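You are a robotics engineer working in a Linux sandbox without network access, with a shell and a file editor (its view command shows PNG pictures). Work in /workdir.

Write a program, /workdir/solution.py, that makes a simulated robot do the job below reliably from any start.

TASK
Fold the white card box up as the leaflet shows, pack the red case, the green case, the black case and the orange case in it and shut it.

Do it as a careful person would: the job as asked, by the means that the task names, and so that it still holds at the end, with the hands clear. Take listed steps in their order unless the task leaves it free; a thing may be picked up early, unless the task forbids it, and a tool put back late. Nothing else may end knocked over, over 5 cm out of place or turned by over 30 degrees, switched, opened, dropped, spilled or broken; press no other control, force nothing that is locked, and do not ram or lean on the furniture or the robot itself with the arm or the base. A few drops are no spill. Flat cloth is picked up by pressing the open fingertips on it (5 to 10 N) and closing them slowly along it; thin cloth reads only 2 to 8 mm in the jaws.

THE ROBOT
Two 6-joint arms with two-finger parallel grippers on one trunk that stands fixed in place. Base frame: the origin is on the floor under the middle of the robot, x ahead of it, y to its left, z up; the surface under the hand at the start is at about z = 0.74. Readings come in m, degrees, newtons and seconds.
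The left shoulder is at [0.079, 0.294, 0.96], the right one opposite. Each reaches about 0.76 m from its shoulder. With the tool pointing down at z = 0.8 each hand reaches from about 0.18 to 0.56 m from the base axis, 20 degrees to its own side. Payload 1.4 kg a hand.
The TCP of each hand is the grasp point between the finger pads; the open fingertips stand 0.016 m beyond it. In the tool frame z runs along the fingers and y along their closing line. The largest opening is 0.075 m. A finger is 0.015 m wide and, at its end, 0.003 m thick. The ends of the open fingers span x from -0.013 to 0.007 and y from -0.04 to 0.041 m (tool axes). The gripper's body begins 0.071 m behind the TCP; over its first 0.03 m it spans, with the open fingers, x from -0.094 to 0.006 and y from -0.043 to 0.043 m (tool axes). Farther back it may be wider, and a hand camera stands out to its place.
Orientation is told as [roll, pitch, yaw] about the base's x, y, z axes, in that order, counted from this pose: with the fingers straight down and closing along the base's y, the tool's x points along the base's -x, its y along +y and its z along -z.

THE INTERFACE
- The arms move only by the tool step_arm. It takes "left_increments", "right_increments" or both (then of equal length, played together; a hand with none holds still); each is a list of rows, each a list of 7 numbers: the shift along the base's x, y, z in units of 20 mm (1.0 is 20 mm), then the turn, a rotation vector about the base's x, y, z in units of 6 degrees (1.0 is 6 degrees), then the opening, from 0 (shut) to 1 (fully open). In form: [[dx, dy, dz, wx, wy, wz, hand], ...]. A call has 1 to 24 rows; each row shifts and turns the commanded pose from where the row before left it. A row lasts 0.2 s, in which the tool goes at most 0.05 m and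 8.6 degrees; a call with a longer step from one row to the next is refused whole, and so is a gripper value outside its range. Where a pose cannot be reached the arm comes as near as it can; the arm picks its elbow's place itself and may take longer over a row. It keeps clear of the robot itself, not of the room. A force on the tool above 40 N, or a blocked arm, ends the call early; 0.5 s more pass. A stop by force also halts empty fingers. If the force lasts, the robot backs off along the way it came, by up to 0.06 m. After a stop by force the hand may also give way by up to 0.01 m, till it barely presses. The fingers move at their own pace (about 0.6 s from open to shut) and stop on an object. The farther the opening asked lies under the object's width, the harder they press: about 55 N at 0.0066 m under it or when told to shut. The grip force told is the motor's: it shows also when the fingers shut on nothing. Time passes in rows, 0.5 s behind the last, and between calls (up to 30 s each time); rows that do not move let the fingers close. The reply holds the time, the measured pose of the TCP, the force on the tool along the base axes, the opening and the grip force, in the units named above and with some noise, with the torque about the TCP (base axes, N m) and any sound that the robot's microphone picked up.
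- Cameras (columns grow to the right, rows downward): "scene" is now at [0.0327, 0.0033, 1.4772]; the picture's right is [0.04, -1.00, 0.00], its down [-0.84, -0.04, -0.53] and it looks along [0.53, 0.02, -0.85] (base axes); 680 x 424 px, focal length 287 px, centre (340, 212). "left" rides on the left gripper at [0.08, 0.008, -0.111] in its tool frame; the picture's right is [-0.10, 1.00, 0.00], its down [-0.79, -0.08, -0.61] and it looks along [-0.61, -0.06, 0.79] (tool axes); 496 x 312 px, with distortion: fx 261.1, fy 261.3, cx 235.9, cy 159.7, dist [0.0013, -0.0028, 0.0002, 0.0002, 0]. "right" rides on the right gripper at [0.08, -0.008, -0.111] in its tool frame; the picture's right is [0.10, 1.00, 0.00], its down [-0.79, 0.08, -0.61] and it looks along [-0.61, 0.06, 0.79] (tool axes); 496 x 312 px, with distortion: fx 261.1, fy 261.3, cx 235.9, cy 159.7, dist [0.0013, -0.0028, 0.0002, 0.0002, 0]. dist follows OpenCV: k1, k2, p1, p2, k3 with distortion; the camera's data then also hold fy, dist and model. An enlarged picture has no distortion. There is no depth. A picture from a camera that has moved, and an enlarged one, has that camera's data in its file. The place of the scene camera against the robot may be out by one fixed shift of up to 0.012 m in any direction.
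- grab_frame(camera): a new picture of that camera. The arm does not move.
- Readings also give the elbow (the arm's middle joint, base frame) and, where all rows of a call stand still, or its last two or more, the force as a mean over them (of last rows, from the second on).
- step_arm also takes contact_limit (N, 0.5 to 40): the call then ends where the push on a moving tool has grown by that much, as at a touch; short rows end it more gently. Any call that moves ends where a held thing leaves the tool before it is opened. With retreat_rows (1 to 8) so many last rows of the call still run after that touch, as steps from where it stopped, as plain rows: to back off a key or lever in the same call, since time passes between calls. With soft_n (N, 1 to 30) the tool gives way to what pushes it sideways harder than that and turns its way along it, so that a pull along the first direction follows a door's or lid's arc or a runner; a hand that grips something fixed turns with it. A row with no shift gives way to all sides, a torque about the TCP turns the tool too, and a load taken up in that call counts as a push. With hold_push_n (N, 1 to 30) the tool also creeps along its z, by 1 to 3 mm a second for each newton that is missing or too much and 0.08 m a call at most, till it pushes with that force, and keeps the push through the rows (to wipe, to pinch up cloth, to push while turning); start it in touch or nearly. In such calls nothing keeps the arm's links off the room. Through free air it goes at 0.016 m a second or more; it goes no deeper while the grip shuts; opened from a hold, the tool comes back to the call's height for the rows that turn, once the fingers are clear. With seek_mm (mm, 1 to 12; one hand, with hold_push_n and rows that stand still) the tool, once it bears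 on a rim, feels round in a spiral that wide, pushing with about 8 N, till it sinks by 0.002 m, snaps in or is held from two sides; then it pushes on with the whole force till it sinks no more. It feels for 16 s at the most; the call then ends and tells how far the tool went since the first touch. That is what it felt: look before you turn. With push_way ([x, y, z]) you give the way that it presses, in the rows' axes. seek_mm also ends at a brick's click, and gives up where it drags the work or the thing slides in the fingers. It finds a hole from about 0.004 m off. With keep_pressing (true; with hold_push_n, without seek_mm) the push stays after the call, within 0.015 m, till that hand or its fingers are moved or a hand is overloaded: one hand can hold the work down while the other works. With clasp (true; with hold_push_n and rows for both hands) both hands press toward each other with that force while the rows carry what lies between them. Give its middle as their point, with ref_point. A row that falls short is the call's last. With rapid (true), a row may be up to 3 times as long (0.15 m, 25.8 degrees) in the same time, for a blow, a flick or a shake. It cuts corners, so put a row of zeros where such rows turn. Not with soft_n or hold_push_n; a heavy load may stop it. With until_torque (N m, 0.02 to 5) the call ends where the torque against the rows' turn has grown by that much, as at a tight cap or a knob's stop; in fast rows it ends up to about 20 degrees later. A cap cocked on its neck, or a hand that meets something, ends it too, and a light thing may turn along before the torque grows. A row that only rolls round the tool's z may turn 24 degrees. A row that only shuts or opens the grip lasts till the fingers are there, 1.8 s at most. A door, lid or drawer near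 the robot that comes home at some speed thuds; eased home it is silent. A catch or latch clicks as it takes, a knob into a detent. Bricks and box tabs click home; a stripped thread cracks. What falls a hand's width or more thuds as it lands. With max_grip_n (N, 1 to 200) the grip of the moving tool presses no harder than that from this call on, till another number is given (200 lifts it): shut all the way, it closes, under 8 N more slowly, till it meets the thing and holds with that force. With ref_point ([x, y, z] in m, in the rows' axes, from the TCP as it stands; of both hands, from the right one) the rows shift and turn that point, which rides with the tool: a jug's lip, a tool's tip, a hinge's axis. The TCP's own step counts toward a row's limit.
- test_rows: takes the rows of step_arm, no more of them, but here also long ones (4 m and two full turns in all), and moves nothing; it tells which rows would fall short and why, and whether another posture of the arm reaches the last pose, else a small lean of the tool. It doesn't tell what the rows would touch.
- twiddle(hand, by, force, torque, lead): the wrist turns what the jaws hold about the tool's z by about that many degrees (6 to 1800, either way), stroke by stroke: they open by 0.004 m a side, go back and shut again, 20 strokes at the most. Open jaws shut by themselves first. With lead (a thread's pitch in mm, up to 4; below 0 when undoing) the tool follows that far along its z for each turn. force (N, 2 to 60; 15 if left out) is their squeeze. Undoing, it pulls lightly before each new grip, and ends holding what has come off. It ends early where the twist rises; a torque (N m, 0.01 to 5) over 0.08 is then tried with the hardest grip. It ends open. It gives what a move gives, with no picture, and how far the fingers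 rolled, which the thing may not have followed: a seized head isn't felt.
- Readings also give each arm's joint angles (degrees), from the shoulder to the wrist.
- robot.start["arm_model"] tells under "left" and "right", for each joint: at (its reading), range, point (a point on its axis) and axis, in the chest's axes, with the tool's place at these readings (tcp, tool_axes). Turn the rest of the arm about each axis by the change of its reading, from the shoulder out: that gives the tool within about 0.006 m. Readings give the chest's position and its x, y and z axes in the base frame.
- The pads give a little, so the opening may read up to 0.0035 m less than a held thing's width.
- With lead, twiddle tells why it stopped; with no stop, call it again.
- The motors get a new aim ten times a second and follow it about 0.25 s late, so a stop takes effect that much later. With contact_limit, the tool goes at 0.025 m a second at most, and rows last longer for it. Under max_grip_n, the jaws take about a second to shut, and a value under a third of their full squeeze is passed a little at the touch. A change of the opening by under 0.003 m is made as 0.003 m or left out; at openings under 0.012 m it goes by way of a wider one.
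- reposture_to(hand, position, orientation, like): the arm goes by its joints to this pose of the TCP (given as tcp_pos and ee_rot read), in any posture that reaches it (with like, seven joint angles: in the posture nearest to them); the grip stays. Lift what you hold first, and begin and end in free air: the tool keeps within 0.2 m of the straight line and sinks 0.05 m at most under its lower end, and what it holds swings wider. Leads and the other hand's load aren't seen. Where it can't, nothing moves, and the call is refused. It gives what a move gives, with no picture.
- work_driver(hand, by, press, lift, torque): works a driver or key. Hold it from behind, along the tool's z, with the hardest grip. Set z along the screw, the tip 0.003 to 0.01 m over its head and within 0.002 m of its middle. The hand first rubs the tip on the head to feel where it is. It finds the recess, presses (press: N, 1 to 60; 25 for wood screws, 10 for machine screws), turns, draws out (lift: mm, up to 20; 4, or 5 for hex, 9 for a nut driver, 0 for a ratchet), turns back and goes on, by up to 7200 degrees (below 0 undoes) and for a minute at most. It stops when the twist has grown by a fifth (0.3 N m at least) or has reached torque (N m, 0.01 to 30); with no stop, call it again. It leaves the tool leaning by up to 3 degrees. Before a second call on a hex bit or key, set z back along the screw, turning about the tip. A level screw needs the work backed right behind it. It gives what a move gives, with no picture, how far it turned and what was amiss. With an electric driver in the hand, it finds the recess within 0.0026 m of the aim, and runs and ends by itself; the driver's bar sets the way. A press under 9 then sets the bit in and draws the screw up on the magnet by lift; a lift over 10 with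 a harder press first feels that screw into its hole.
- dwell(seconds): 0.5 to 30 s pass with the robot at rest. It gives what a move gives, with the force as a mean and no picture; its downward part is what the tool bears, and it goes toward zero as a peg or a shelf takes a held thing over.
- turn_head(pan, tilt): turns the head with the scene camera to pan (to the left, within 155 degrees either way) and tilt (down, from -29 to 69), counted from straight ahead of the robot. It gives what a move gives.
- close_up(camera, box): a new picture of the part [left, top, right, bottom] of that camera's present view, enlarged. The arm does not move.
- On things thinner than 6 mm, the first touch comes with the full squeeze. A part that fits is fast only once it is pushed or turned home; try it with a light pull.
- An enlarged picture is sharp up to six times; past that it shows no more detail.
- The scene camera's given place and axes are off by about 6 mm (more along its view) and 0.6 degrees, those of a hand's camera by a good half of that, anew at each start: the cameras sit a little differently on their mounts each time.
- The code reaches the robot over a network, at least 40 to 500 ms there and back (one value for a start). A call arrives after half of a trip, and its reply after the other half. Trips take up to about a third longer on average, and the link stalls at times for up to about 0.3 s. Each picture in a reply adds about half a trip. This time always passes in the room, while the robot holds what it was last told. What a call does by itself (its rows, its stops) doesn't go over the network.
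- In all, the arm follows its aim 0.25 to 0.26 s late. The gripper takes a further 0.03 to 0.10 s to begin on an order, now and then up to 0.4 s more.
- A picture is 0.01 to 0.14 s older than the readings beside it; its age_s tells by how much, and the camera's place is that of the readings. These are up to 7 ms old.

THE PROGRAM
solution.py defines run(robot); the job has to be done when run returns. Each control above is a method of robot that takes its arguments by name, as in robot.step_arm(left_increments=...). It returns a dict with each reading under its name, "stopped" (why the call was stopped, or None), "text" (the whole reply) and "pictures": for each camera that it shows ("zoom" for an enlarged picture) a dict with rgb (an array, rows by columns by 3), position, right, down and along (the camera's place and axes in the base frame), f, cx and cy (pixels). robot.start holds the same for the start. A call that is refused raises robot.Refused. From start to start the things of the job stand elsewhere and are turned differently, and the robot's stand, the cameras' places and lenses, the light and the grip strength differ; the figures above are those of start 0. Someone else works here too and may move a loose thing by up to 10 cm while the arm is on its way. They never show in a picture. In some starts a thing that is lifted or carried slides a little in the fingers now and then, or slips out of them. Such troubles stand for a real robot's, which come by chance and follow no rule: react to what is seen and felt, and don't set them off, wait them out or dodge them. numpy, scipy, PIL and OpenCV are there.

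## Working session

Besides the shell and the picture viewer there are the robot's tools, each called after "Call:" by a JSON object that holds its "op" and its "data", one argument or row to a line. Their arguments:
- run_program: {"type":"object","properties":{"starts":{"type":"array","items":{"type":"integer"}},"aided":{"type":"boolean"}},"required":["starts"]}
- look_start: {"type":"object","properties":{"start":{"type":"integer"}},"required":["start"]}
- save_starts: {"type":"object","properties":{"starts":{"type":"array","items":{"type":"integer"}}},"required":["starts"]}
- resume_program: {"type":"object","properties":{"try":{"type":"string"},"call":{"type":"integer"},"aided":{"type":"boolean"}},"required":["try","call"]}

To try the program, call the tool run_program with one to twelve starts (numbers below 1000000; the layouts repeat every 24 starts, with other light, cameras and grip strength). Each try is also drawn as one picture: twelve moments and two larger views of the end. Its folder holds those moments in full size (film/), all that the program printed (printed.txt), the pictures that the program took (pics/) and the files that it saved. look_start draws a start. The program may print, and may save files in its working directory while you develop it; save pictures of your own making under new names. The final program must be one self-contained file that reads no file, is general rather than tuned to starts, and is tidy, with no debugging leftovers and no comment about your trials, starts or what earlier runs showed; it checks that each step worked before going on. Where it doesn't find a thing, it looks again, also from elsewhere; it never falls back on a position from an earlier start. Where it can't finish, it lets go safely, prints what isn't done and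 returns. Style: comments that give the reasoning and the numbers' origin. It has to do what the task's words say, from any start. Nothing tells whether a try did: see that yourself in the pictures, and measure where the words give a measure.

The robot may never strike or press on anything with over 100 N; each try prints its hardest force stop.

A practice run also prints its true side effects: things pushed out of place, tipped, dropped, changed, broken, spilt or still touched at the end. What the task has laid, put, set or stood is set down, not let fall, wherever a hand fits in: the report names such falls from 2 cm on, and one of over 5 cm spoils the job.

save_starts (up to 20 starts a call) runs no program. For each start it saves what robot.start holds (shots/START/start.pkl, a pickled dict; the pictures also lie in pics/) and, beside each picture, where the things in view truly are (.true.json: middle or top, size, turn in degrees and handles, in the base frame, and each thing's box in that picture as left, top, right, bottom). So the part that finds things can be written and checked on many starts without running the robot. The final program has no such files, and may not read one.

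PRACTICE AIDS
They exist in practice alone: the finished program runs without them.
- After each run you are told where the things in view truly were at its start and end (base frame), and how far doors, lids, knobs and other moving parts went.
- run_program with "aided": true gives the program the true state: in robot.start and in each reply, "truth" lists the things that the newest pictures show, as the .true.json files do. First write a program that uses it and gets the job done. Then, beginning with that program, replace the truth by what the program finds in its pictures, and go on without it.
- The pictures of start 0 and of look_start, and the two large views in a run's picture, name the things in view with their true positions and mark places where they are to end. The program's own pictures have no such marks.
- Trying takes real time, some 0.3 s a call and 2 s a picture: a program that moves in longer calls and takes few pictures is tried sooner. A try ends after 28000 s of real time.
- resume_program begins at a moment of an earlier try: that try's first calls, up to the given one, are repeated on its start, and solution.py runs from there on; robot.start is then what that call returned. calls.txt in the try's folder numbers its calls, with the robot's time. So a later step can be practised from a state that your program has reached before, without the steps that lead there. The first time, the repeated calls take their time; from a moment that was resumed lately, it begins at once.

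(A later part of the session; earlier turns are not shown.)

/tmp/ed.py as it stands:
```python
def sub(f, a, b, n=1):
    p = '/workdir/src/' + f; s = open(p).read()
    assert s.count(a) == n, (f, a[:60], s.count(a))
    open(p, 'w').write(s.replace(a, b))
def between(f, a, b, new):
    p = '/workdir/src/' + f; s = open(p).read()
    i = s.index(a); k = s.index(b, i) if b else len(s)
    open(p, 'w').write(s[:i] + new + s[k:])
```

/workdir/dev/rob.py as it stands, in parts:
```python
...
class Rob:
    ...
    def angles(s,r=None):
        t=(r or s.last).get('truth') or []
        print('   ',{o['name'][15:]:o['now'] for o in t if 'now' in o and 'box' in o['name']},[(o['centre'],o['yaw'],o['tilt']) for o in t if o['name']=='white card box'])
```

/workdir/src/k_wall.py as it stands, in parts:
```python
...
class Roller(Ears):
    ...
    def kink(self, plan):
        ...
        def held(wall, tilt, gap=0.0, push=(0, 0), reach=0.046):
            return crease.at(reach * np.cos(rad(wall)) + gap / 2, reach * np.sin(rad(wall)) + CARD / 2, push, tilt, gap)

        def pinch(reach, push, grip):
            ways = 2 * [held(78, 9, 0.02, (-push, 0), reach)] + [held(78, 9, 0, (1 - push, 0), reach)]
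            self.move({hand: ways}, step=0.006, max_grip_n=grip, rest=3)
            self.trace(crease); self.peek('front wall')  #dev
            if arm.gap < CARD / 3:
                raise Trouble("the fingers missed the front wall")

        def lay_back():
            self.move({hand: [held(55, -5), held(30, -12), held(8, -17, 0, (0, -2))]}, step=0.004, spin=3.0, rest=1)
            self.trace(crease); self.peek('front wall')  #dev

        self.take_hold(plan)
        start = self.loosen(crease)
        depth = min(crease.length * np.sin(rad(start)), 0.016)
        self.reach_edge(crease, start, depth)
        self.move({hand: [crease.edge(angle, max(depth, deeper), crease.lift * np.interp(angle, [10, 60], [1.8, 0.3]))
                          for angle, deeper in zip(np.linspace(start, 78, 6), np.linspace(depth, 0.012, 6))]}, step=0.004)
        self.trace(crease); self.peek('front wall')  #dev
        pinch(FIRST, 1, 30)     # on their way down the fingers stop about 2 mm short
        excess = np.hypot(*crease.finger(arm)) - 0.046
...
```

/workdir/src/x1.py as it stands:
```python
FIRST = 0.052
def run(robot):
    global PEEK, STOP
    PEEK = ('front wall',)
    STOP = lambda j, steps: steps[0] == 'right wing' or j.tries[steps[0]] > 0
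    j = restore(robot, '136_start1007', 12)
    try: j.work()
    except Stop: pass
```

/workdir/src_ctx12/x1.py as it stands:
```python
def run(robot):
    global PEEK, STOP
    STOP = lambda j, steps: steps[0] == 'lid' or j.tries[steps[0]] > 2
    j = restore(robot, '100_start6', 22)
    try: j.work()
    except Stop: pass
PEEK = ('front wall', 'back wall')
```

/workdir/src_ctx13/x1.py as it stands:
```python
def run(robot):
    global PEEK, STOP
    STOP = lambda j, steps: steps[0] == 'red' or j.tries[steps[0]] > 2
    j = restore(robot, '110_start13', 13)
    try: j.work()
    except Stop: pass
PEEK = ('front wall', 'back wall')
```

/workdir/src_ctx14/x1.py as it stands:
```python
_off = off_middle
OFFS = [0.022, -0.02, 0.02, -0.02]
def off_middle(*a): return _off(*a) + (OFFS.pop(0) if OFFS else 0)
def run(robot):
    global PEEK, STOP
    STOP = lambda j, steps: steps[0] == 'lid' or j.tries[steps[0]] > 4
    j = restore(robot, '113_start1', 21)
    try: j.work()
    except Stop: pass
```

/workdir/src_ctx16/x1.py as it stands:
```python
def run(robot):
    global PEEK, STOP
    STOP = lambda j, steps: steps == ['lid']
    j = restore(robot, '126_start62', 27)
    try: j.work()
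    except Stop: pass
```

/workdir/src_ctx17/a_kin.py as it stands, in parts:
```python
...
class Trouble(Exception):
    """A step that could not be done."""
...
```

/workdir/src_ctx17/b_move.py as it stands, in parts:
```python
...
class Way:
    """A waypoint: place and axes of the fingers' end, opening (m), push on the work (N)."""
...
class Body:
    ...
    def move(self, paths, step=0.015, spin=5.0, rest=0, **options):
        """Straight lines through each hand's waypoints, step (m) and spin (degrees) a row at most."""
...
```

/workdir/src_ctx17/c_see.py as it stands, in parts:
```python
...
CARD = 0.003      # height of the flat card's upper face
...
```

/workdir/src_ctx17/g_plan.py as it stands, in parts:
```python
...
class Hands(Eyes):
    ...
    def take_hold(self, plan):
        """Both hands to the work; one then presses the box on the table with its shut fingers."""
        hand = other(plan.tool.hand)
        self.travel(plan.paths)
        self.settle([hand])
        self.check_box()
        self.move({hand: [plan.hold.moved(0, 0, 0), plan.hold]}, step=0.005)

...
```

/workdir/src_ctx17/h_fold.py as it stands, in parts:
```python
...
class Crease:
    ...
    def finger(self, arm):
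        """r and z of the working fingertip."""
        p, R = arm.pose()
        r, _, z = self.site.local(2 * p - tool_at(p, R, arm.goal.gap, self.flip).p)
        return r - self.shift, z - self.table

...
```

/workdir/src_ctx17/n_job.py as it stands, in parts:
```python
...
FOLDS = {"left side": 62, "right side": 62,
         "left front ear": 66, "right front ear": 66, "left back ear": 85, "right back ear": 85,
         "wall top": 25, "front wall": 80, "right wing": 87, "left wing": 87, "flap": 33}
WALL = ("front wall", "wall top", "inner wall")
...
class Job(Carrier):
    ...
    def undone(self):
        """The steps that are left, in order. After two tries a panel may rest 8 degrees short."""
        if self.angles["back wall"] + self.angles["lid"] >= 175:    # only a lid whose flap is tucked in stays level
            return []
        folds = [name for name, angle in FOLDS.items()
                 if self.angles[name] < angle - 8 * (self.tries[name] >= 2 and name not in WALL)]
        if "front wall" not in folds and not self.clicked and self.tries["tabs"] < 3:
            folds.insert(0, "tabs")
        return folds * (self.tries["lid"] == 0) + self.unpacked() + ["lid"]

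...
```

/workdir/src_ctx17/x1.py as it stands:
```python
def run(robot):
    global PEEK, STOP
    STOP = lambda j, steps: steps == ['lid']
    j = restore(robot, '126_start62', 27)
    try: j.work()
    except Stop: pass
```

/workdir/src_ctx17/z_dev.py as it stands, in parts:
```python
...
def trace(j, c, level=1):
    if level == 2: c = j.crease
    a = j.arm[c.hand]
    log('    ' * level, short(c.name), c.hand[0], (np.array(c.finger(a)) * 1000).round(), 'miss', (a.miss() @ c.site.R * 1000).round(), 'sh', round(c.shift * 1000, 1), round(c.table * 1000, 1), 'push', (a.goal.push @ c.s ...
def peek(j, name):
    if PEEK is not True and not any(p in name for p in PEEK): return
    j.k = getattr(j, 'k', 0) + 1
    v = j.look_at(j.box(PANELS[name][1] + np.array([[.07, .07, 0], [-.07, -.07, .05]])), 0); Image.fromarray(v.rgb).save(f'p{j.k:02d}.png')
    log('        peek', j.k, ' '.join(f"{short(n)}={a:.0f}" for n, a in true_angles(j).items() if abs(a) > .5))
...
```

```bash
cd /workdir && python3 - <<'EOF'
import sys; sys.path.insert(0,'/workdir/dev')
from ed import *
between('k_wall.py', '        def pinch(reach, push, grip):', '        def lay_back():', '''        def pinch(reach, gap, push, grip):
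            aim = reach - 0.002     # on their way down the fingers stop about that much short
            for _ in range(3):
                ways = 2 * [held(78, 9, gap, (-1 - push, -push), aim)] + [held(78, 9, 0, (-push, 0), aim)]
                self.move({hand: ways}, step=0.006, max_grip_n=grip, rest=3)
                self.trace(crease); self.peek('front wall')  #dev
                if arm.gap < CARD / 3:
                    break
                excess = np.hypot(*crease.finger(arm)) - reach
                if excess < 0.003:
                    return
                aim -= min(excess, 0.008)
            raise Trouble("the fingers missed the front wall's top")

''')
between('k_wall.py', '        pinch(FIRST, 1, 30)', '        self.move({hand: [held(20, -10)', '''        pinch(FIRST, 0.02, 0, 30)
        lay_back()
        if crease.finger(arm)[0] > 0.0455:
            # So far out, it is the second crease that has bent. Raising the wall from here takes 5 N,
            # and only a deep pinch with the full grip keeps that crease straight from now on.
            self.move({hand: [held(30, -5, 0, (-3, 3), 0.052), held(70, 9, 0, (-5, 1), 0.052),
                              held(78, 9, 0.032, (-5, 0), 0.052)]}, step=0.004, spin=3.0, rest=2)
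            self.trace(crease); self.peek('front wall')  #dev
            pinch(0.043, 0.032, 4, 200)
            lay_back()
''')
EOF
sed -i 's/^FIRST = .*/FIRST = 0.054/' src/x1.py; ./mk.sh x1
```

```text
(no output)
```

Call:
{"op": "resume_program", "data": {
  "try": "136_start1007",
  "call": 364,
  "aided": true
}}

```text
start 1007: the program ran to its end; ended at 783 s after 138 calls; force stops 0; side effects: none; picture: runs/143_start1007/film.png
truly, at the start (base frame, m): white card box middle [0.459, 0.054, 0.741], turned -66.0 degrees; red case middle [0.325, 0.235, 0.749], turned 25.0 degrees; white card box inside top [0.461, 0.055, 0.743], turned -66.0 degrees; green case middle [0.41, 0.276, 0.749], turned 50.0 degrees; black case middle [0.325, -0.134, 0.749], turned -124.0 degrees; orange case middle [0.648, -0.16, 0.749], turned -38.0 degrees; white card box left front ear middle [0.337, 0.118, 0.741], turned to -0.0 degrees (shut 90.0, open 0.0); pressure plate middle [0.325, -0.45, 0.744], turned -90.0 degrees; stout brass core middle [0.34, -0.34, 0.751], turned -90.0 degrees; white card box left side middle [0.415, 0.153, 0.741], turned to 0.0 degrees (shut 90.0, open 0.0); thumb nut middle [0.34, -0.565, 0.747], turned -90.0 degrees; white card box wall top middle [0.36, 0.01, 0.741], turned to -0.0 degrees (shut 90.0, open 0.0); white card box front wall middle [0.383, 0.02, 0.741], turned to -0.0 degrees (shut 90.0, open 0.0); white card box inner wall middle [0.338, 0.0, 0.741], turned to 0.0 degrees (shut 90.0, open 0.0); slim brass core middle [0.34, -0.28, 0.751], turned -90.0 degrees; mould clamp middle [0.46, -0.45, 0.776], turned -90.0 degrees
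truly, at the end (base frame, m): white card box middle [0.418, 0.066, 0.742], turned 0.0 degrees; red case middle [0.324, 0.389, 0.749], turned 45.0 degrees; white card box inside top [0.418, 0.068, 0.743], turned 0.0 degrees; green case middle [0.415, 0.389, 0.749], turned 45.0 degrees; black case middle [0.316, -0.224, 0.749], turned -91.0 degrees; orange case middle [0.648, -0.16, 0.749], turned -38.0 degrees; pressure plate middle [0.325, -0.45, 0.744], turned -90.0 degrees; stout brass core middle [0.34, -0.34, 0.751], turned -90.0 degrees; slim brass core middle [0.34, -0.28, 0.751], turned -90.0 degrees; thumb nut middle [0.34, -0.565, 0.747], turned -90.0 degrees; white card box lid flap middle [0.418, 0.301, 0.742], turned to 0.1 degrees (shut 90.0, open 0.0); white card box left lid wing middle [0.32, 0.23, 0.742], turned to 0.0 degrees (shut 90.0, open 0.0); yellow mould half middle [0.43, -0.31, 0.748], turned -90.0 degrees; mould clamp middle [0.46, -0.45, 0.776], turned -90.0 degrees; white card box lid middle [0.418, 0.228, 0.742], turned to 0.1 degrees (shut 90.0, open 0.0); thumb nut middle [0.34, -0.63, 0.747], turned -90.0 degrees
truly, parts that move: white card box left front ear turns from 90 (shut) to 0 (open) degrees: -0 at the start, -0 to 117.1 on the way, 74.1 at the end; white card box left side turns from 90 (shut) to 0 (open) degrees: 0 at the start, 0 to 92.1 on the way, 69.7 at the end; white card box wall top turns from 90 (shut) to 0 (open) degrees: -0 at the start, -0 to 17.9 on the way, 6.1 at the end; white card box front wall turns from 90 (shut) to 0 (open) degrees: -0 at the start, -0 to 80.8 on the way, 34.1 at the end; white card box inner wall turns from 90 (shut) to 0 (open) degrees: 0 at the start, 0 to 91.9 on the way, 35.4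 at the end; white card box lid flap turns from 90 (shut) to 0 (open) degrees: 0 at the start, 0 to 0.1 on the way, 0.1 at the end; white card box left lid wing turns from 90 (shut) to 0 (open) degrees: 0 at the start, 0 to 0 on the way, 0 at the end; white card box lid turns from 90 (shut) to 0 (open) degrees: 0 at the start, 0 to 0.1 on the way, 0.1 at the end
Trying again: the fingers missed the front wall's top
```

```bash
cd /workdir && awk '/peek 3 /,0' runs/143_start1007/log.txt | sed 's/lbe=[0-9]* //g; s/rbe=[0-9]*//g; s/sh 0.0 [0-9.]*//' | tr -s ' '
```

```text
 peek 3 fw=66 wt=13 iw=8 ls=68 lfe=79 rs=66 rfe=78 
 fw r [18. 51.] miss [ 8. -0. -1.] push [0. 0.] gap 2.3
 peek 4 fw=66 wt=10 iw=5 ls=67 lfe=79 rs=64 rfe=78 
 fw r [47. 12.] miss [1. 0. 4.] push [ 0. -2.] gap 2.3
 peek 5 fw=6 wt=18 iw=83 ls=67 lfe=76 rs=64 rfe=73 
 fw r [15. 54.] miss [-11. -0. 2.] push [-5. 0.] gap 32.6
 peek 6 fw=66 wt=10 iw=42 ls=66 lfe=78 rs=64 rfe=77 
 fw r [42. 56.] miss [34. -3. 15.] push [-4. 0.] gap 2.2
 peek 7 fw=36 wt=9 iw=42 ls=66 lfe=76 rs=64 rfe=73 
 fw r [28. 44.] miss [22. -2. 10.] push [-4. 0.] gap 5.6
 peek 8 fw=15 wt=16 iw=90 ls=68 lfe=76 rs=68 rfe=73 
 fw r [-18. 28.] miss [-24. 5. 2.] push [-4. 0.] gap 0.0
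 peek 9 fw=22 wt=6 iw=67 ls=68 lfe=76 rs=68 rfe=73 
!! Trying again: the fingers missed the front wall's top
 s15 (0.3812, 0.0208, 89.1) [ 0.2 -1.2 0.1] [0.22 0.01] fw=31 wt=37 iw=20 ls=70 lfe=77 rs=68 rfe=73 
P14 call 423 t 629 cpu 7: ['front wall'] 0
 plan 0.0291 right {'flip': -1, 'lean': 0}
 check 0.3
 fw r [14. 39.] miss [-3. 1. -0.] push [-1.5 -6. ] gap 44.5
 peek 10 fw=74 wt=10 iw=91 ls=72 lfe=116 rs=72 rfe=116 
 fw r [16. 32.] miss [-0. -0. -8.] push [-1.5 -6. ] gap 44.5
 peek 11 fw=57 wt=9 iw=87 ls=70 lfe=76 rs=70 rfe=76 
 fw r [ 5. 35.] miss [ 4. -0. -8.] push [-2. -6.] gap 41.0
 peek 12 fw=62 wt=9 iw=88 ls=69 lfe=84 rs=69 rfe=84 
 fw r [-1. 37.] miss [-3. 0. 34.] push [ 0. -4.] gap 41.0
 peek 13 fw=75 wt=8 iw=88 ls=71 lfe=104 rs=71 rfe=103 
 fw r [15. 26.] miss [ 3. -1. -15.] push [-2. -5.] gap 42.3
 peek 14 fw=42 wt=7 iw=67 ls=66 lfe=76 rs=69 rfe=73 
 fw r [ 2. 26.] miss [ 1. -1. -17.] push [-2. -6.] gap 32.9
 peek 15 fw=42 wt=7 iw=67 ls=66 lfe=76 rs=69 rfe=73 
 fw r [11. 10.] miss [9. 1. 7.] push [ 0. -4.] gap 33.1
 peek 16 fw=29 wt=7 iw=67 ls=66 lfe=76 rs=69 rfe=73 
 fw r [-29. 32.] miss [-25. 5. 29.] push [ 0. -2.] gap 2.5
 peek 17 fw=81 wt=3 iw=2 ls=65 lfe=85 rs=65 rfe=85 
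STOP stopped in row 2 (right hand): the held thing left the tool; the commanded pose is now the measured one
 near [(9, 16, 345), (18, 16, 345), (9, 17, 346)] [array([391., 154., 198.]), array([-20., -9., 26.])]
STOP stopped in row 1 (right hand): the held thing left the tool; the commanded pose is now the measured one
 near [(9, 16, 349), (18, 16, 350), (9, 17, 350)] [array([395., 155., 199.]), array([-25., -10., 24.])]
 press 10.0 [-62. 66. 42.] False
 peek 18 fw=66 wt=9 iw=10 ls=68 lfe=79 rs=61 rfe=76 
 press 14.5 [-62. 66. 41.] False
 peek 19 fw=66 wt=9 iw=10 ls=70 lfe=80 rs=61 rfe=76 
 press 19.0 [-61. 66. 38.] False
 peek 20 fw=66 wt=9 iw=10 ls=74 lfe=81 rs=61 rfe=76 
 press 23.5 [-60. 68. 36.] False
 peek 21 fw=66 wt=9 iw=9 ls=74 lfe=81 rs=61 rfe=76 
 press 28.0 [-60. 70. 32.] False
 peek 22 fw=65 wt=13 iw=4 ls=74 lfe=81 rs=61 rfe=76 
 realigned left [2. 3. 0.] [ 0.32 -0.04 0.22 0.04 -0.03 0.25]
 realigned right [-1. -3. 3.] [ 0.19 -0.32 0.37 -0.18 0.19 0.2 ]
 s16 (0.4200, 0.0663, 90.5) [2. 0.3 0.5] [0.25 0.03] fw=23 wt=44 iw=7 ls=69 lfe=74 rs=69 rfe=61 
P15 call 502 t 783 cpu 18: ['right front ear'] 1
```

```bash
cd /workdir && python3 - <<'EOF'
import sys; sys.path.insert(0,'/workdir/dev')
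from ed import *
between('k_wall.py', '        def pinch(reach, gap, push, grip):', '        def lay_back():', '')
between('k_wall.py', '        pinch(FIRST, 0.02, 0, 30)', '        self.move({hand: [held(20, -10)', '''        aim = FIRST     # on their way down the fingers stop about 2 mm short
        for _ in range(2):
            ways = 2 * [held(78, 9, 0.02, (-1, 0), aim)] + [held(78, 9, reach=aim)]
            self.move({hand: ways}, step=0.006, max_grip_n=30, rest=3)
            self.trace(crease); self.peek('front wall')  #dev
            if arm.gap < CARD / 3:
                raise Trouble("the fingers missed the front wall")
            break
        lay_back()
        if crease.finger(arm)[0] > 0.0455:
            # So far out, it is the second crease that has bent. Raising the wall from here takes 5 N,
            # and only a deep pinch with the full grip keeps that crease straight from now on.
            self.move({hand: [held(30, -5, 0, (-3, 3), 0.052), held(70, 9, 0, (-5, 1), 0.052),
                              held(85, 9, 0, (-4, 0), 0.052)]}, step=0.004, spin=3.0, rest=2)
            self.trace(crease); self.peek('front wall')  #dev
            for press in range(0, 15, 2):
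                self.move({hand: held(85, 9, 0.007, (-4, -press), 0.046)}, step=0.004, rest=1)
                self.trace(crease); self.peek('front wall')  #dev
                if np.hypot(*crease.finger(arm)) < 0.046:
                    break
            self.move({hand: Way(gap=0.0, push=arm.goal.push)}, max_grip_n=200, rest=3)
            self.trace(crease); self.peek('front wall')  #dev
            lay_back()
''')
EOF
sed -i 's/^FIRST = .*/FIRST = 0.052/' src/x1.py; ./mk.sh x1; sed -n 1,25p src/b_move.py
```

```text
# ---------------------------------------------------------------- motion

STIFFNESS = np.array([80.0, 80, 80, 10, 10, 10])        # N m per radian, from pressing on a table
GIVE = rad([0, 0, 0, 0.8, 0.8, 0.8])                    # per N m: what the wrist gives unread
SOFTEST = 180                                           # N per m, across the tool
FRICTION = rad([0.25, 0.62, 0.40, 0.25, 0.35, 0.35])    # how far a moving joint trails its command


class Way:
    """A waypoint: place and axes of the fingers' end, opening (m), push on the work (N)."""

    def __init__(self, p=None, R=None, gap=None, push=(0, 0, 0)):
        self.p = None if p is None else np.array(p, float)
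        self.R, self.gap, self.push = R, gap, np.array(push, float)

    def after(self, last):
        return Way(last.p if self.p is None else self.p, last.R if self.R is None else self.R,
                   last.gap if self.gap is None else self.gap, self.push)

    def toward(self, other, t):
        return Way(self.p + t * (other.p - self.p), turn(t * turn_vector(other.R @ self.R.T)) @ self.R,
                   self.gap + t * (other.gap - self.gap), self.push + t * (other.push - self.push))
```

Call:
{"op": "resume_program", "data": {
  "try": "136_start1007",
  "call": 364,
  "aided": true
}}

```text
start 1007: the program ran to its end; ended at 631 s after 63 calls; force stops 0; side effects: none; picture: runs/144_start1007/film.png
truly, at the start (base frame, m): white card box middle [0.459, 0.054, 0.741], turned -66.0 degrees; red case middle [0.325, 0.235, 0.749], turned 25.0 degrees; white card box inside top [0.461, 0.055, 0.743], turned -66.0 degrees; green case middle [0.41, 0.276, 0.749], turned 50.0 degrees; black case middle [0.325, -0.134, 0.749], turned -124.0 degrees; orange case middle [0.648, -0.16, 0.749], turned -38.0 degrees; white card box left front ear middle [0.337, 0.118, 0.741], turned to -0.0 degrees (shut 90.0, open 0.0); pressure plate middle [0.325, -0.45, 0.744], turned -90.0 degrees; stout brass core middle [0.34, -0.34, 0.751], turned -90.0 degrees; white card box left side middle [0.415, 0.153, 0.741], turned to 0.0 degrees (shut 90.0, open 0.0); thumb nut middle [0.34, -0.565, 0.747], turned -90.0 degrees; white card box wall top middle [0.36, 0.01, 0.741], turned to -0.0 degrees (shut 90.0, open 0.0); white card box front wall middle [0.383, 0.02, 0.741], turned to -0.0 degrees (shut 90.0, open 0.0); white card box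 inner wall middle [0.338, 0.0, 0.741], turned to 0.0 degrees (shut 90.0, open 0.0); slim brass core middle [0.34, -0.28, 0.751], turned -90.0 degrees; mould clamp middle [0.46, -0.45, 0.776], turned -90.0 degrees
truly, at the end (base frame, m): white card box middle [0.381, 0.022, 0.742], turned -1.0 degrees; red case middle [0.324, 0.389, 0.749], turned 45.0 degrees; white card box inside top [0.381, 0.023, 0.743], turned -1.0 degrees; green case middle [0.415, 0.389, 0.749], turned 45.0 degrees; black case middle [0.316, -0.224, 0.749], turned -91.0 degrees; orange case middle [0.648, -0.16, 0.749], turned -38.0 degrees; stout brass core middle [0.34, -0.34, 0.751], turned -90.0 degrees; pressure plate middle [0.325, -0.45, 0.744], turned -90.0 degrees; slim brass core middle [0.34, -0.28, 0.751], turned -90.0 degrees; thumb nut middle [0.34, -0.565, 0.747], turned -90.0 degrees; yellow mould half middle [0.43, -0.31, 0.748], turned -90.0 degrees; white card box lid flap middle [0.385, 0.256, 0.742], turned to 0.0 degrees (shut 90.0, open 0.0); mould clamp middle [0.46, -0.45, 0.776], turned -90.0 degrees; white card box left lid wing middle [0.286, 0.187, 0.742], turned to 0.0 degrees (shut 90.0, open 0.0); thumb nut middle [0.34, -0.63, 0.747], turned -90.0 degrees; brass sprue bush middle [0.52, -0.31, 0.762], turned -90.0 degrees
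truly, parts that move: white card box left front ear turns from 90 (shut) to 0 (open) degrees: -0 at the start, -0 to 89.7 on the way, 75.8 at the end; white card box left side turns from 90 (shut) to 0 (open) degrees: 0 at the start, 0 to 70.2 on the way, 65.7 at the end; white card box wall top turns from 90 (shut) to 0 (open) degrees: -0 at the start, -4.5 to 15.3 on the way, 2.8 at the end; white card box front wall turns from 90 (shut) to 0 (open) degrees: -0 at the start, -0 to 88.5 on the way, 49.4 at the end; white card box inner wall turns from 90 (shut) to 0 (open) degrees: 0 at the start, -2.2 to 86.5 on the way, 17.6 at the end; white card box lid flap turns from 90 (shut) to 0 (open) degrees: 0 at the start, 0 to 0 on the way, 0 at the end; white card box left lid wing turns from 90 (shut) to 0 (open) degrees: 0 at the start, 0 to 0 on the way, 0 at the end; white card box lid turns from 90 (shut) to 0 (open) degrees: 0 at the start, 0 to 0 on the way, -0 at the end
```

```bash
cd /workdir && awk '/peek 3 /,0' runs/144_start1007/log.txt | sed 's/lbe=[0-9]* //g; s/rbe=[0-9]*//g; s/sh 0.0 [0-9.]*//' | tr -s ' '
```

```text
 peek 3 fw=70 wt=10 iw=7 ls=68 lfe=80 rs=65 rfe=80 
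 fw r [16. 51.] miss [ 6. 1. -1.] push [0. 0.] gap 2.3
 peek 4 fw=69 wt=7 iw=5 ls=67 lfe=80 rs=64 rfe=79 
 fw r [47. 11.] miss [2. 1. 3.] push [ 0. -2.] gap 2.3
 peek 5 fw=6 wt=14 iw=86 ls=67 lfe=76 rs=64 rfe=73 
 fw r [ 6. 54.] miss [ 2. -0. 1.] push [-4. 0.] gap 2.3
 peek 6 fw=83 wt=1 iw=-2 ls=66 lfe=86 rs=64 rfe=86 
 fw r [ 3. 54.] miss [-5. -0. 6.] push [-4. 0.] gap 7.0
 peek 7 fw=87 wt=1 ls=66 lfe=88 rs=64 rfe=88 
 fw r [ 2. 53.] miss [-5. -0. 6.] push [-4. -2.] gap 6.8
 peek 8 fw=88 wt=1 iw=-2 ls=66 lfe=89 rs=64 rfe=89 
 fw r [ 2. 47.] miss [-6. 1. 0.] push [-4. -4.] gap 6.8
 peek 9 fw=88 iw=-2 ls=66 lfe=89 rs=64 rfe=89 
 fw r [ 4. 39.] miss [-4. 1. -9.] push [-4. -6.] gap 6.8
 peek 10 fw=85 iw=2 ls=66 lfe=87 rs=64 rfe=87 
 fw r [ 2. 39.] miss [-2. 1. -9.] push [-4. -6.] gap 2.5
 peek 11 fw=85 wt=-4 ls=66 lfe=87 rs=64 rfe=87 
 fw r [ 1. 38.] miss [-45. 4. 30.] push [ 0. -2.] gap 2.5
 peek 12 fw=88 wt=9 iw=1 ls=66 lfe=90 rs=64 rfe=90 
 s15 (0.3824, 0.0210, 89.4) [ 1.4 -1. 0.4] [0.2 0.01] fw=46 wt=25 ls=66 lfe=76 rs=66 rfe=72 
P14 call 427 t 631 cpu 6: ['wall top'] 1
```

```bash
cd /workdir && python3 - <<'EOF'
import sys; sys.path.insert(0,'/workdir/dev')
from ed import *
sub('k_wall.py', '        def lay_back():', '''        def pinch_deeper():     # the loosened fingers slide down by 3 to 4 mm for each newton beyond their friction
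            for press in np.arange(0, 12, 0.7):
                self.move({hand: held(85, 9, 0.007, (-4, -press))}, step=0.004, rest=1)
                self.trace(crease)  #dev
                if np.hypot(*crease.finger(arm)) < 0.047:
                    break
            self.move({hand: Way(gap=0.0, push=arm.goal.push)}, max_grip_n=200, rest=3)
            self.trace(crease); self.peek('front wall')  #dev

        def lay_back():''')
between('k_wall.py', '        aim = FIRST ', '        self.move({hand: [held(20, -10)', '''        aim = FIRST     # on their way down the fingers stop about 2 mm short
        self.move({hand: 2 * [held(78, 9, 0.02, (-1, 0), aim)] + [held(78, 9, reach=aim)]}, step=0.006, max_grip_n=30, rest=3)
        self.trace(crease); self.peek('front wall')  #dev
        if arm.gap < CARD / 3:
            raise Trouble("the fingers missed the front wall")
        if np.hypot(*crease.finger(arm)) > 0.0495 and CHECK:
            pinch_deeper()
        lay_back()
        if crease.finger(arm)[0] > 0.0455:
            # So far out, it is the second crease that has bent. Standing the wall up from here takes 5 N.
            self.move({hand: [held(30, -5, 0, (-3, 3), 0.052), held(70, 9, 0, (-5, 1), 0.052),
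                              held(85, 9, 0, (-4, 0), 0.052)]}, step=0.004, spin=3.0, rest=2)
            self.trace(crease); self.peek('front wall')  #dev
            pinch_deeper()
            lay_back()
''')
EOF
sed -i 's/^FIRST = .*/FIRST = 0.052; CHECK = False/' src/x1.py; ./mk.sh x1
```

```text
(no output)
```

Call:
{"op": "resume_program", "data": {
  "try": "136_start1007",
  "call": 364,
  "aided": true
}}

```text
start 1007: the program ran to its end; ended at 726 s after 108 calls; force stops 0; side effects: none; picture: runs/145_start1007/film.png
truly, at the start (base frame, m): white card box middle [0.459, 0.054, 0.741], turned -66.0 degrees; red case middle [0.325, 0.235, 0.749], turned 25.0 degrees; white card box inside top [0.461, 0.055, 0.743], turned -66.0 degrees; green case middle [0.41, 0.276, 0.749], turned 50.0 degrees; black case middle [0.325, -0.134, 0.749], turned -124.0 degrees; orange case middle [0.648, -0.16, 0.749], turned -38.0 degrees; white card box left front ear middle [0.337, 0.118, 0.741], turned to -0.0 degrees (shut 90.0, open 0.0); pressure plate middle [0.325, -0.45, 0.744], turned -90.0 degrees; stout brass core middle [0.34, -0.34, 0.751], turned -90.0 degrees; white card box left side middle [0.415, 0.153, 0.741], turned to 0.0 degrees (shut 90.0, open 0.0); thumb nut middle [0.34, -0.565, 0.747], turned -90.0 degrees; white card box wall top middle [0.36, 0.01, 0.741], turned to -0.0 degrees (shut 90.0, open 0.0); white card box front wall middle [0.383, 0.02, 0.741], turned to -0.0 degrees (shut 90.0, open 0.0); white card box inner wall middle [0.338, 0.0, 0.741], turned to 0.0 degrees (shut 90.0, open 0.0); slim brass core middle [0.34, -0.28, 0.751], turned -90.0 degrees; mould clamp middle [0.46, -0.45, 0.776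], turned -90.0 degrees
truly, at the end (base frame, m): white card box middle [0.381, 0.024, 0.742], turned -1.0 degrees; red case middle [0.324, 0.389, 0.749], turned 45.0 degrees; white card box inside top [0.381, 0.026, 0.743], turned -1.0 degrees; green case middle [0.415, 0.389, 0.749], turned 45.0 degrees; black case middle [0.316, -0.224, 0.749], turned -91.0 degrees; orange case middle [0.648, -0.16, 0.749], turned -38.0 degrees; pressure plate middle [0.325, -0.45, 0.744], turned -90.0 degrees; stout brass core middle [0.34, -0.34, 0.751], turned -90.0 degrees; slim brass core middle [0.34, -0.28, 0.751], turned -90.0 degrees; thumb nut middle [0.34, -0.565, 0.747], turned -90.0 degrees; white card box lid flap middle [0.386, 0.259, 0.742], turned to 0.0 degrees (shut 90.0, open 0.0); yellow mould half middle [0.43, -0.31, 0.748], turned -90.0 degrees; mould clamp middle [0.46, -0.45, 0.776], turned -90.0 degrees; white card box left lid wing middle [0.286, 0.19, 0.742], turned to 0.0 degrees (shut 90.0, open 0.0); thumb nut middle [0.34, -0.63, 0.747], turned -90.0 degrees; white card box lid middle [0.384, 0.186, 0.742], turned to 0.2 degrees (shut 90.0, open 0.0)
truly, parts that move: white card box left front ear turns from 90 (shut) to 0 (open) degrees: -0 at the start, -0 to 122.2 on the way, 89.5 at the end; white card box left side turns from 90 (shut) to 0 (open) degrees: 0 at the start, 0 to 92.1 on the way, 88.6 at the end; white card box wall top turns from 90 (shut) to 0 (open) degrees: -0 at the start, -0 to 97.9 on the way, 80.5 at the end; white card box front wall turns from 90 (shut) to 0 (open) degrees: -0 at the start, -0 to 90.5 on the way, 89.4 at the end; white card box inner wall turns from 90 (shut) to 0 (open) degrees: 0 at the start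, 0 to 108.6 on the way, 98.4 at the end; white card box lid flap turns from 90 (shut) to 0 (open) degrees: 0 at the start, 0 to 0 on the way, 0 at the end; white card box left lid wing turns from 90 (shut) to 0 (open) degrees: 0 at the start, 0 to 0 on the way, 0 at the end; white card box lid turns from 90 (shut) to 0 (open) degrees: 0 at the start, 0 to 0.2 on the way, 0.2 at the end
```

```bash
cd /workdir && awk '/peek 3 /,0' runs/145_start1007/log.txt | sed 's/lbe=[0-9]* //g; s/rbe=[0-9]*//g; s/sh 0.0 [0-9.]*//' | tr -s ' '
```

```text
 peek 3 fw=64 wt=20 iw=8 ls=69 lfe=78 rs=66 rfe=77 
 fw r [21. 50.] miss [10. -0. -3.] push [0. 0.] gap 2.3
 peek 4 fw=63 wt=15 iw=4 ls=67 lfe=77 rs=64 rfe=76 
 fw r [42. 13.] miss [-3. 0. 5.] push [ 0. -2.] gap 2.3
 peek 5 fw=2 wt=80 iw=23 ls=67 lfe=76 rs=64 rfe=73 
 s15 (0.3817, 0.0205, 89.3) [ 0.7 -0.5 0.3] [0.19 0. ] fw=24 wt=39 iw=5 ls=68 lfe=77 rs=65 rfe=73 
P14 call 413 t 612 cpu 4: ['front wall'] 0
 plan 0.0291 right {'flip': -1, 'lean': 0}
 check 0.24
 fw r [13. 39.] miss [-3. 1. -0.] push [-1.5 -6. ] gap 42.3
 peek 6 fw=86 wt=68 iw=14 ls=73 lfe=121 rs=71 rfe=124 
 fw r [11. 36.] miss [-5. 2. -2.] push [-1.5 -6. ] gap 42.3
 peek 7 fw=84 wt=72 iw=16 ls=86 lfe=89 rs=86 rfe=89 
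 fw r [-1. 36.] miss [-2. 2. -6.] push [-2. -6.] gap 33.5
 peek 8 fw=90 wt=77 iw=19 ls=87 lfe=97 rs=87 rfe=97 
 fw r [2. 3.] miss [0. 4. 0.] push [ 0. -4.] gap 31.3
 peek 9 fw=90 wt=98 iw=51 ls=90 lfe=91 rs=90 rfe=91 
 fw r [-8. 3.] miss [-4. 6. 0.] push [ 0. -2.] gap 8.5
 peek 10 fw=90 wt=72 iw=109 ls=88 lfe=90 rs=88 rfe=90 
 press 10.0 [-70. 61. 50.] False
 peek 11 fw=90 wt=72 iw=108 ls=88 lfe=90 rs=88 rfe=90 
 press 14.5 [-71. 62. 50.] False
 peek 12 fw=90 wt=73 iw=108 ls=88 lfe=90 rs=88 rfe=90 
 press 19.0 [-70. 64. 49.] False
 peek 13 fw=90 wt=76 iw=104 ls=88 lfe=90 rs=88 rfe=90 
 press 23.5 [-70. 64. 49.] False
 peek 14 fw=90 wt=79 iw=101 ls=89 lfe=90 rs=89 rfe=90 
 press 28.0 [-70. 65. 45.] False
 peek 15 fw=90 wt=79 iw=101 ls=89 lfe=90 rs=89 rfe=90 
 << 464 step_arm heard: click, click
 s16 (0.3817, 0.0235, 89.0) [ 0.7 -0.5 -0. ] [0. 0.] fw=89 wt=93 iw=93 ls=89 lfe=94 rs=90 rfe=90 
P15 call 472 t 725 cpu 10: ['right wing'] 0
```

```bash
cd /workdir && sed -i 's/^FIRST = .*/FIRST = 0.055; CHECK = False/; s/STOP = lambda.*/STOP = lambda j, steps: steps and steps[0] in WALL and j.tries[steps[0]] > 0/' src/x1.py; ./mk.sh x1
```

```text
(no output)
```

Call:
{"op": "resume_program", "data": {
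  "try": "136_start1007",
  "call": 364,
  "aided": true
}}

```text
start 1007: the program crashed; ended at 920 s after 166 calls; force stops 0; side effects: none; picture: runs/146_start1007/film.png
truly, at the start (base frame, m): white card box middle [0.459, 0.054, 0.741], turned -66.0 degrees; red case middle [0.325, 0.235, 0.749], turned 25.0 degrees; white card box inside top [0.461, 0.055, 0.743], turned -66.0 degrees; green case middle [0.41, 0.276, 0.749], turned 50.0 degrees; black case middle [0.325, -0.134, 0.749], turned -124.0 degrees; orange case middle [0.648, -0.16, 0.749], turned -38.0 degrees; white card box left front ear middle [0.337, 0.118, 0.741], turned to -0.0 degrees (shut 90.0, open 0.0); pressure plate middle [0.325, -0.45, 0.744], turned -90.0 degrees; stout brass core middle [0.34, -0.34, 0.751], turned -90.0 degrees; white card box left side middle [0.415, 0.153, 0.741], turned to 0.0 degrees (shut 90.0, open 0.0); thumb nut middle [0.34, -0.565, 0.747], turned -90.0 degrees; white card box wall top middle [0.36, 0.01, 0.741], turned to -0.0 degrees (shut 90.0, open 0.0); white card box front wall middle [0.383, 0.02, 0.741], turned to -0.0 degrees (shut 90.0, open 0.0); white card box inner wall middle [0.338, 0.0, 0.741], turned to 0.0 degrees (shut 90.0, open 0.0); slim brass core middle [0.34, -0.28, 0.751], turned -90.0 degrees; mould clamp middle [0.46, -0.45, 0.776], turned -90.0 degrees
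truly, at the end (base frame, m): white card box middle [0.377, 0.014, 0.742], turned 0.0 degrees; red case middle [0.324, 0.389, 0.749], turned 45.0 degrees; white card box inside top [0.377, 0.015, 0.743], turned 0.0 degrees; green case middle [0.415, 0.389, 0.749], turned 45.0 degrees; black case middle [0.316, -0.224, 0.749], turned -91.0 degrees; orange case middle [0.648, -0.16, 0.749], turned -38.0 degrees; pressure plate middle [0.325, -0.45, 0.744], turned -90.0 degrees; stout brass core middle [0.34, -0.34, 0.751], turned -90.0 degrees; slim brass core middle [0.34, -0.28, 0.751], turned -90.0 degrees; thumb nut middle [0.34, -0.565, 0.747], turned -90.0 degrees; yellow mould half middle [0.43, -0.31, 0.748], turned -90.0 degrees; white card box lid flap middle [0.375, 0.248, 0.742], turned to 0.2 degrees (shut 90.0, open 0.0); mould clamp middle [0.46, -0.45, 0.776], turned -90.0 degrees; white card box left lid wing middle [0.278, 0.177, 0.742], turned to 0.5 degrees (shut 90.0, open 0.0); thumb nut middle [0.34, -0.63, 0.747], turned -90.0 degrees; brass sprue bush middle [0.52, -0.31, 0.762], turned -90.0 degrees
truly, parts that move: white card box left front ear turns from 90 (shut) to 0 (open) degrees: -0 at the start, -0 to 125.4 on the way, 75.9 at the end; white card box left side turns from 90 (shut) to 0 (open) degrees: 0 at the start, 0 to 92.1 on the way, 70.1 at the end; white card box wall top turns from 90 (shut) to 0 (open) degrees: -0 at the start, -6.8 to 52.2 on the way, 25.1 at the end; white card box front wall turns from 90 (shut) to 0 (open) degrees: -0 at the start, -0 to 98.3 on the way, 56.6 at the end; white card box inner wall turns from 90 (shut) to 0 (open) degrees: 0 at the start, -1.8 to 100 on the way, 55.1 at the end; white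 card box lid flap turns from 90 (shut) to 0 (open) degrees: 0 at the start, 0 to 0.2 on the way, 0.2 at the end; white card box left lid wing turns from 90 (shut) to 0 (open) degrees: 0 at the start, 0 to 0.5 on the way, 0.5 at the end; white card box lid turns from 90 (shut) to 0 (open) degrees: 0 at the start, 0 to 0 on the way, -0 at the end
Trying again: the inner wall doesn't go down
Trying again: there is no place where the hands get at the right front ear
Trying again: there is no place where the hands get at the right front ear
Trying again: there is no place where the hands get at the right front ear
Trying again: there is no place where the hands get at the right front ear
Trying again: there is no place where the hands get at the right front ear
Trying again: there is no place where the hands get at the right front ear
Trying again: there is no place where the hands get at the right front ear
Trying again: there is no place where the hands get at the right front ear
Trying again: there is no place where the hands get at the right front ear
Trying again: there is no place where the hands get at the right front ear
Trying again: there is no place where the hands get at the right front ear
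Trying again: there is no place where the hands get at the right front ear
Trying again: there is no place where the hands get at the right front ear
Trying again: there is no place where the hands get at the right front ear
Traceback (most recent call last):
  File "solution.py", line 2688, in run
    try: j.work()
         ~~~~~~^^
  File "solution.py", line 2561, in work
    self.advance(steps[0])
    ~~~~~~~~~~~~^^^^^^^^^^
  File "solution.py", line 2513, in advance
    step, plan, carry = self.plan_step(step)
                        ~~~~~~~~~~~~~~^^^^^^
  File "solution.py", line 2501, in plan_step
    raise Trouble(f"there is no place where the hands get at the {step}")
<run_path>.Trouble: there is no place where the hands get at the right front ear
```

```bash
cd /workdir && awk '/peek 3 /,/right wing/' runs/146_start1007/log.txt | sed 's/lbe=[0-9]* //g; s/rbe=[0-9]*//g; s/sh 0.0 [0-9.]*//' | tr -s ' ' | grep -v -A1 press | cut -c1-70
```

```text
 peek 3 fw=69 wt=9 iw=8 ls=68 lfe=80 rs=65 rfe=80 
 fw r [17. 51.] miss [ 6. -0. -4.] push [0. 0.] gap 2.3
 peek 4 fw=68 wt=7 iw=7 ls=67 lfe=79 rs=64 rfe=78 
 fw r [48. 10.] miss [ 2. -1. 2.] push [ 0. -2.] gap 2.3
 peek 5 fw=4 wt=11 iw=92 ls=67 lfe=76 rs=64 rfe=73 
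 fw r [ 9. 54.] miss [ 4. -2. 1.] push [-4. 0.] gap 2.3
 peek 6 fw=80 wt=-2 iw=4 ls=66 lfe=85 rs=64 rfe=85 
 fw r [ 5. 53.] miss [-2. -2. 6.] push [-4. 0.] gap 6.8
 fw r [ 5. 53.] miss [-3. -2. 6.] push [-4. -0.7] gap 7.0
 fw r [ 5. 53.] miss [-3. -2. 6.] push [-4. -1.4] gap 7.0
 fw r [ 4. 51.] miss [-3. -2. 4.] push [-4. -2.1] gap 6.8
 fw r [ 4. 50.] miss [-4. -2. 3.] push [-4. -2.8] gap 6.8
 fw r [ 3. 49.] miss [-4. -2. 2.] push [-4. -3.5] gap 6.8
 fw r [ 3. 47.] miss [-5. -1. 0.] push [-4. -4.2] gap 6.8
 fw r [ 3. 43.] miss [-5. -0. -5.] push [-4. -4.9] gap 6.8
 fw r [ 0. 43.] miss [-4. -0. -5.] push [-4. -4.9] gap 2.3
 peek 7 fw=89 wt=-7 iw=-2 ls=66 lfe=89 rs=64 rfe=89 
 fw r [34. 27.] miss [-11. 2. 19.] push [ 0. -2.] gap 3.1
 peek 8 fw=38 wt=52 iw=17 ls=66 lfe=76 rs=64 rfe=73 
 s15 (0.3818, 0.0207, 89.4) [ 0.8 -1.3 0.4] [0.2 0. ] fw=40 wt=39 ls=6
P14 call 424 t 631 cpu 5: ['front wall'] 0
 plan 0.029 right {'flip': -1, 'lean': 0}
 check 0.26
 fw r [14. 40.] miss [-2. -0. 1.] push [-1.5 -6. ] gap 44.6
 peek 9 fw=98 wt=31 iw=35 ls=71 lfe=120 rs=70 rfe=122 
 fw r [14. 36.] miss [-2. -1. -3.] push [-1.5 -6. ] gap 44.6
 peek 10 fw=92 wt=38 iw=47 ls=76 lfe=122 rs=83 rfe=109 
 fw r [ 5. 43.] miss [ 4. -1. 0.] push [-2. -6.] gap 31.9
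 peek 11 fw=92 wt=39 iw=48 ls=77 lfe=122 rs=80 rfe=98 
 fw r [ 7. 48.] miss [ 5. -2. 45.] push [ 0. -4.] gap 31.7
 peek 12 fw=92 wt=41 iw=52 ls=81 lfe=125 rs=81 rfe=99 
 fw r [ 8. 37.] miss [-4. 1. -3.] push [-2. -5.] gap 43.2
 peek 13 fw=85 wt=40 iw=54 ls=79 lfe=89 rs=79 rfe=89 
 fw r [-3. 39.] miss [-4. 2. -3.] push [-2. -6.] gap 32.9
 peek 14 fw=90 wt=38 iw=57 ls=80 lfe=95 rs=80 rfe=95 
 fw r [-3. 32.] miss [-5. 1. 29.] push [ 0. -4.] gap 32.8
 peek 15 fw=91 wt=34 iw=90 ls=82 lfe=93 rs=82 rfe=93 
 fw r [10. 29.] miss [ -2. -2. -11.] push [-2. -5.] gap 43.4
 peek 16 fw=84 wt=36 iw=73 ls=81 lfe=88 rs=81 rfe=88 
STOP stopped in row 3 (right hand): the held thing left the tool; the 
 near [(8, 6, 371), (8, 5, 373), (9, 17, 374)] [array([375., 117., 189
 fw r [ 0. 30.] miss [ -0. -0. -12.] push [-2. -6.] gap 33.1
 peek 17 fw=87 wt=36 iw=82 ls=82 lfe=89 rs=82 rfe=89 
 fw r [-1. 20.] miss [-3. 1. 17.] push [ 0. -4.] gap 32.0
 peek 18 fw=91 wt=40 iw=100 ls=84 lfe=92 rs=84 rfe=92 
!! Trying again: the inner wall doesn't go down
 realigned left [-3. 2. -1.] [ 0.43 0.11 -0.07 0.06 0.02 0.61]
 realigned right [-1. -1. 1.] [ 0.32 0.09 -0.02 -0.19 0.09 0.24]
 s16 (0.3780, 0.0126, 90.6) [ 1. -1.4 0.6] [0.2 0. ] fw=56 wt=53 iw=27
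P15 call 502 t 788 cpu 12: ['right front ear'] 1
!! Trying again: there is no place where the hands get at the right fr
 s17 (0.3783, 0.0128, 90.7) [ 1.3 -1.2 0.7] [0.21 0. ] fw=54 wt=56 iw=
P16 call 504 t 788 cpu 21: ['right front ear'] 1
!! Trying again: there is no place where the hands get at the right fr
 s18 (0.3782, 0.0128, 90.7) [ 1.2 -1.2 0.7] [0.21 0. ] fw=54 wt=56 iw=
P17 call 506 t 788 cpu 30: ['right front ear'] 1
!! Trying again: there is no place where the hands get at the right fr
 s19 (0.3783, 0.0128, 90.7) [ 1.3 -1.2 0.7] [0.22 0. ] fw=54 wt=58 iw=
P18 call 508 t 788 cpu 39: ['right front ear'] 1
!! Trying again: there is no place where the hands get at the right fr
 s20 (0.3783, 0.0128, 90.7) [ 1.3 -1.2 0.7] [0.21 0. ] fw=54 wt=59 iw=
P19 call 510 t 788 cpu 47: ['right front ear'] 1
!! Trying again: there is no place where the hands get at the right fr
 s21 (0.3783, 0.0128, 90.8) [ 1.3 -1.2 0.8] [0.21 0. ] fw=54 wt=60 iw=
P20 call 512 t 788 cpu 56: ['right front ear'] 1
!! Trying again: there is no place where the hands get at the right fr
 s22 (0.3783, 0.0128, 90.7) [ 1.3 -1.2 0.7] [0.22 0. ] fw=54 wt=60 iw=
P21 call 514 t 788 cpu 64: ['right front ear'] 1
!! Trying again: there is no place where the hands get at the right fr
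 s23 (0.3783, 0.0128, 90.8) [ 1.3 -1.2 0.8] [0.22 0. ] fw=54 wt=59 iw=
P22 call 516 t 788 cpu 73: ['right front ear'] 1
!! Trying again: there is no place where the hands get at the right fr
 s24 (0.3783, 0.0128, 90.7) [ 1.3 -1.2 0.7] [0.21 0. ] fw=54 wt=61 iw=
P23 call 518 t 788 cpu 82: ['right front ear'] 1
!! Trying again: there is no place where the hands get at the right fr
 s25 (0.3783, 0.0128, 90.8) [ 1.3 -1.2 0.8] [0.21 0. ] fw=54 wt=60 iw=
P24 call 520 t 788 cpu 90: ['right front ear'] 1
!! Trying again: there is no place where the hands get at the right fr
 s26 (0.3783, 0.0128, 90.7) [ 1.3 -1.2 0.7] [0.21 0. ] fw=54 wt=60 iw=
P25 call 522 t 788 cpu 99: ['right front ear'] 1
!! Trying again: there is no place where the hands get at the right fr
 s27 (0.3783, 0.0128, 90.8) [ 1.3 -1.2 0.8] [0.22 0. ] fw=54 wt=60 iw=
P26 call 524 t 788 cpu 108: ['right front ear'] 1
!! Trying again: there is no place where the hands get at the right fr
 s28 (0.3783, 0.0128, 90.7) [ 1.3 -1.2 0.7] [0.21 0. ] fw=54 wt=61 iw=
P27 call 526 t 788 cpu 117: ['right front ear'] 1
!! Trying again: there is no place where the hands get at the right fr
 s29 (0.3783, 0.0128, 90.8) [ 1.3 -1.2 0.8] [0.21 0. ] fw=54 wt=59 iw=
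P28 call 528 t 788 cpu 126: ['right front ear'] 1
!! Trying again: there is no place where the hands get at the right fr
 s30 (0.3783, 0.0128, 90.8) [ 1.3 -1.2 0.8] [0.22 0. ] fw=54 wt=59 iw=
P29 call 530 t 788 cpu 135: ['right front ear'] 1
```

```bash
cd /workdir && python3 - <<'EOF'
import sys; sys.path.insert(0,'/workdir/dev')
from ed import *
sub('k_wall.py', "if np.hypot(*crease.finger(arm)) < 0.047:", "if np.hypot(*crease.finger(arm)) < 0.048:")
sub('k_wall.py', "np.arange(0, 12, 0.7)", "np.arange(0, 10, 0.5)")
between('k_wall.py', '        def lay_back():', '        self.take_hold(plan)', '''        def lay_back():         # a fingertip right on the crease hinders it, and more press is needed
            self.move({hand: [held(55, -5), held(30, -12), held(8, -17, 0, (0, -2))]}, step=0.004, spin=3.0, rest=1)
            self.trace(crease); self.peek('front wall')  #dev
            for press in (5, 8, 11):
                if crease.finger(arm)[1] > 0.019:
                    self.move({hand: held(8, -17, 0, (0, -press))}, rest=2)
                    self.trace(crease); self.peek('front wall')  #dev

''')
between('n_job.py', '        folds = [name for name, angle in FOLDS.items()', '        if "front wall" not in folds', '''        folds = [name for name, angle in FOLDS.items()
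                 if self.angles[name] < angle - 8 * (self.tries[name] >= 2 and name not in WALL)]
        if self.angles["front wall"] > 40:      # from here on, the rising wall takes the front ears along
            folds = [name for name in folds if "front ear" not in name]
''')
EOF
./mk.sh x1
```

```text
(no output)
```

Call:
{"op": "resume_program", "data": {
  "try": "136_start1007",
  "call": 364,
  "aided": true
}}

```text
start 1007: the program ran to its end; ended at 1505 s after 592 calls; force stops 0; side effects: none; picture: runs/147_start1007/film.png
truly, at the start (base frame, m): white card box middle [0.459, 0.054, 0.741], turned -66.0 degrees; red case middle [0.325, 0.235, 0.749], turned 25.0 degrees; white card box inside top [0.461, 0.055, 0.743], turned -66.0 degrees; green case middle [0.41, 0.276, 0.749], turned 50.0 degrees; black case middle [0.325, -0.134, 0.749], turned -124.0 degrees; orange case middle [0.648, -0.16, 0.749], turned -38.0 degrees; white card box left front ear middle [0.337, 0.118, 0.741], turned to -0.0 degrees (shut 90.0, open 0.0); pressure plate middle [0.325, -0.45, 0.744], turned -90.0 degrees; stout brass core middle [0.34, -0.34, 0.751], turned -90.0 degrees; white card box left side middle [0.415, 0.153, 0.741], turned to 0.0 degrees (shut 90.0, open 0.0); thumb nut middle [0.34, -0.565, 0.747], turned -90.0 degrees; white card box wall top middle [0.36, 0.01, 0.741], turned to -0.0 degrees (shut 90.0, open 0.0); white card box front wall middle [0.383, 0.02, 0.741], turned to -0.0 degrees (shut 90.0, open 0.0); white card box inner wall middle [0.338, 0.0, 0.741], turned to 0.0 degrees (shut 90.0, open 0.0); slim brass core middle [0.34, -0.28, 0.751], turned -90.0 degrees; mould clamp middle [0.46,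 -0.45, 0.776], turned -90.0 degrees
truly, at the end (base frame, m): white card box middle [0.384, 0.044, 0.741], turned -2.0 degrees; red case middle [0.356, 0.074, 0.752], turned -3.0 degrees; white card box inside top [0.384, 0.046, 0.743], turned -2.0 degrees; green case middle [0.417, 0.073, 0.752], turned -2.0 degrees; orange case middle [0.414, 0.019, 0.752], turned 88.0 degrees; pressure plate middle [0.325, -0.45, 0.744], turned -90.0 degrees; stout brass core middle [0.34, -0.34, 0.751], turned -90.0 degrees; slim brass core middle [0.34, -0.28, 0.751], turned -90.0 degrees; thumb nut middle [0.34, -0.565, 0.747], turned -90.0 degrees; yellow mould half middle [0.43, -0.31, 0.748], turned -90.0 degrees; mould clamp middle [0.46, -0.45, 0.776], turned -90.0 degrees; thumb nut middle [0.34, -0.63, 0.747], turned -90.0 degrees; pink mould half middle [0.43, -0.595, 0.748], turned -90.0 degrees; brass sprue bush middle [0.52, -0.31, 0.762], turned -90.0 degrees; bush block middle [0.52, -0.31, 0.75], turned -90.0 degrees; white card box left back ear middle [0.324, 0.105, 0.763], turned to 89.3 degrees (shut 90.0, open 0.0)
truly, parts that move: white card box left front ear turns from 90 (shut) to 0 (open) degrees: -0 at the start, -0 to 129.6 on the way, 89.5 at the end; white card box left side turns from 90 (shut) to 0 (open) degrees: 0 at the start, 0 to 92.1 on the way, 89.7 at the end; white card box wall top turns from 90 (shut) to 0 (open) degrees: -0 at the start, -4.2 to 93.9 on the way, 92.8 at the end; white card box front wall turns from 90 (shut) to 0 (open) degrees: -0 at the start, -0 to 93.6 on the way, 89.3 at the end; white card box inner wall turns from 90 (shut) to 0 (open) degrees: 0 at the start, -8.1 to 109.9 on the way, 86.2 at the end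; white card box lid flap turns from 90 (shut) to 0 (open) degrees: 0 at the start, 0 to 113.8 on the way, 83.9 at the end; white card box left lid wing turns from 90 (shut) to 0 (open) degrees: 0 at the start, 0 to 172 on the way, 93 at the end; white card box lid turns from 90 (shut) to 0 (open) degrees: 0 at the start, 0 to 96 on the way, 95.6 at the end
```

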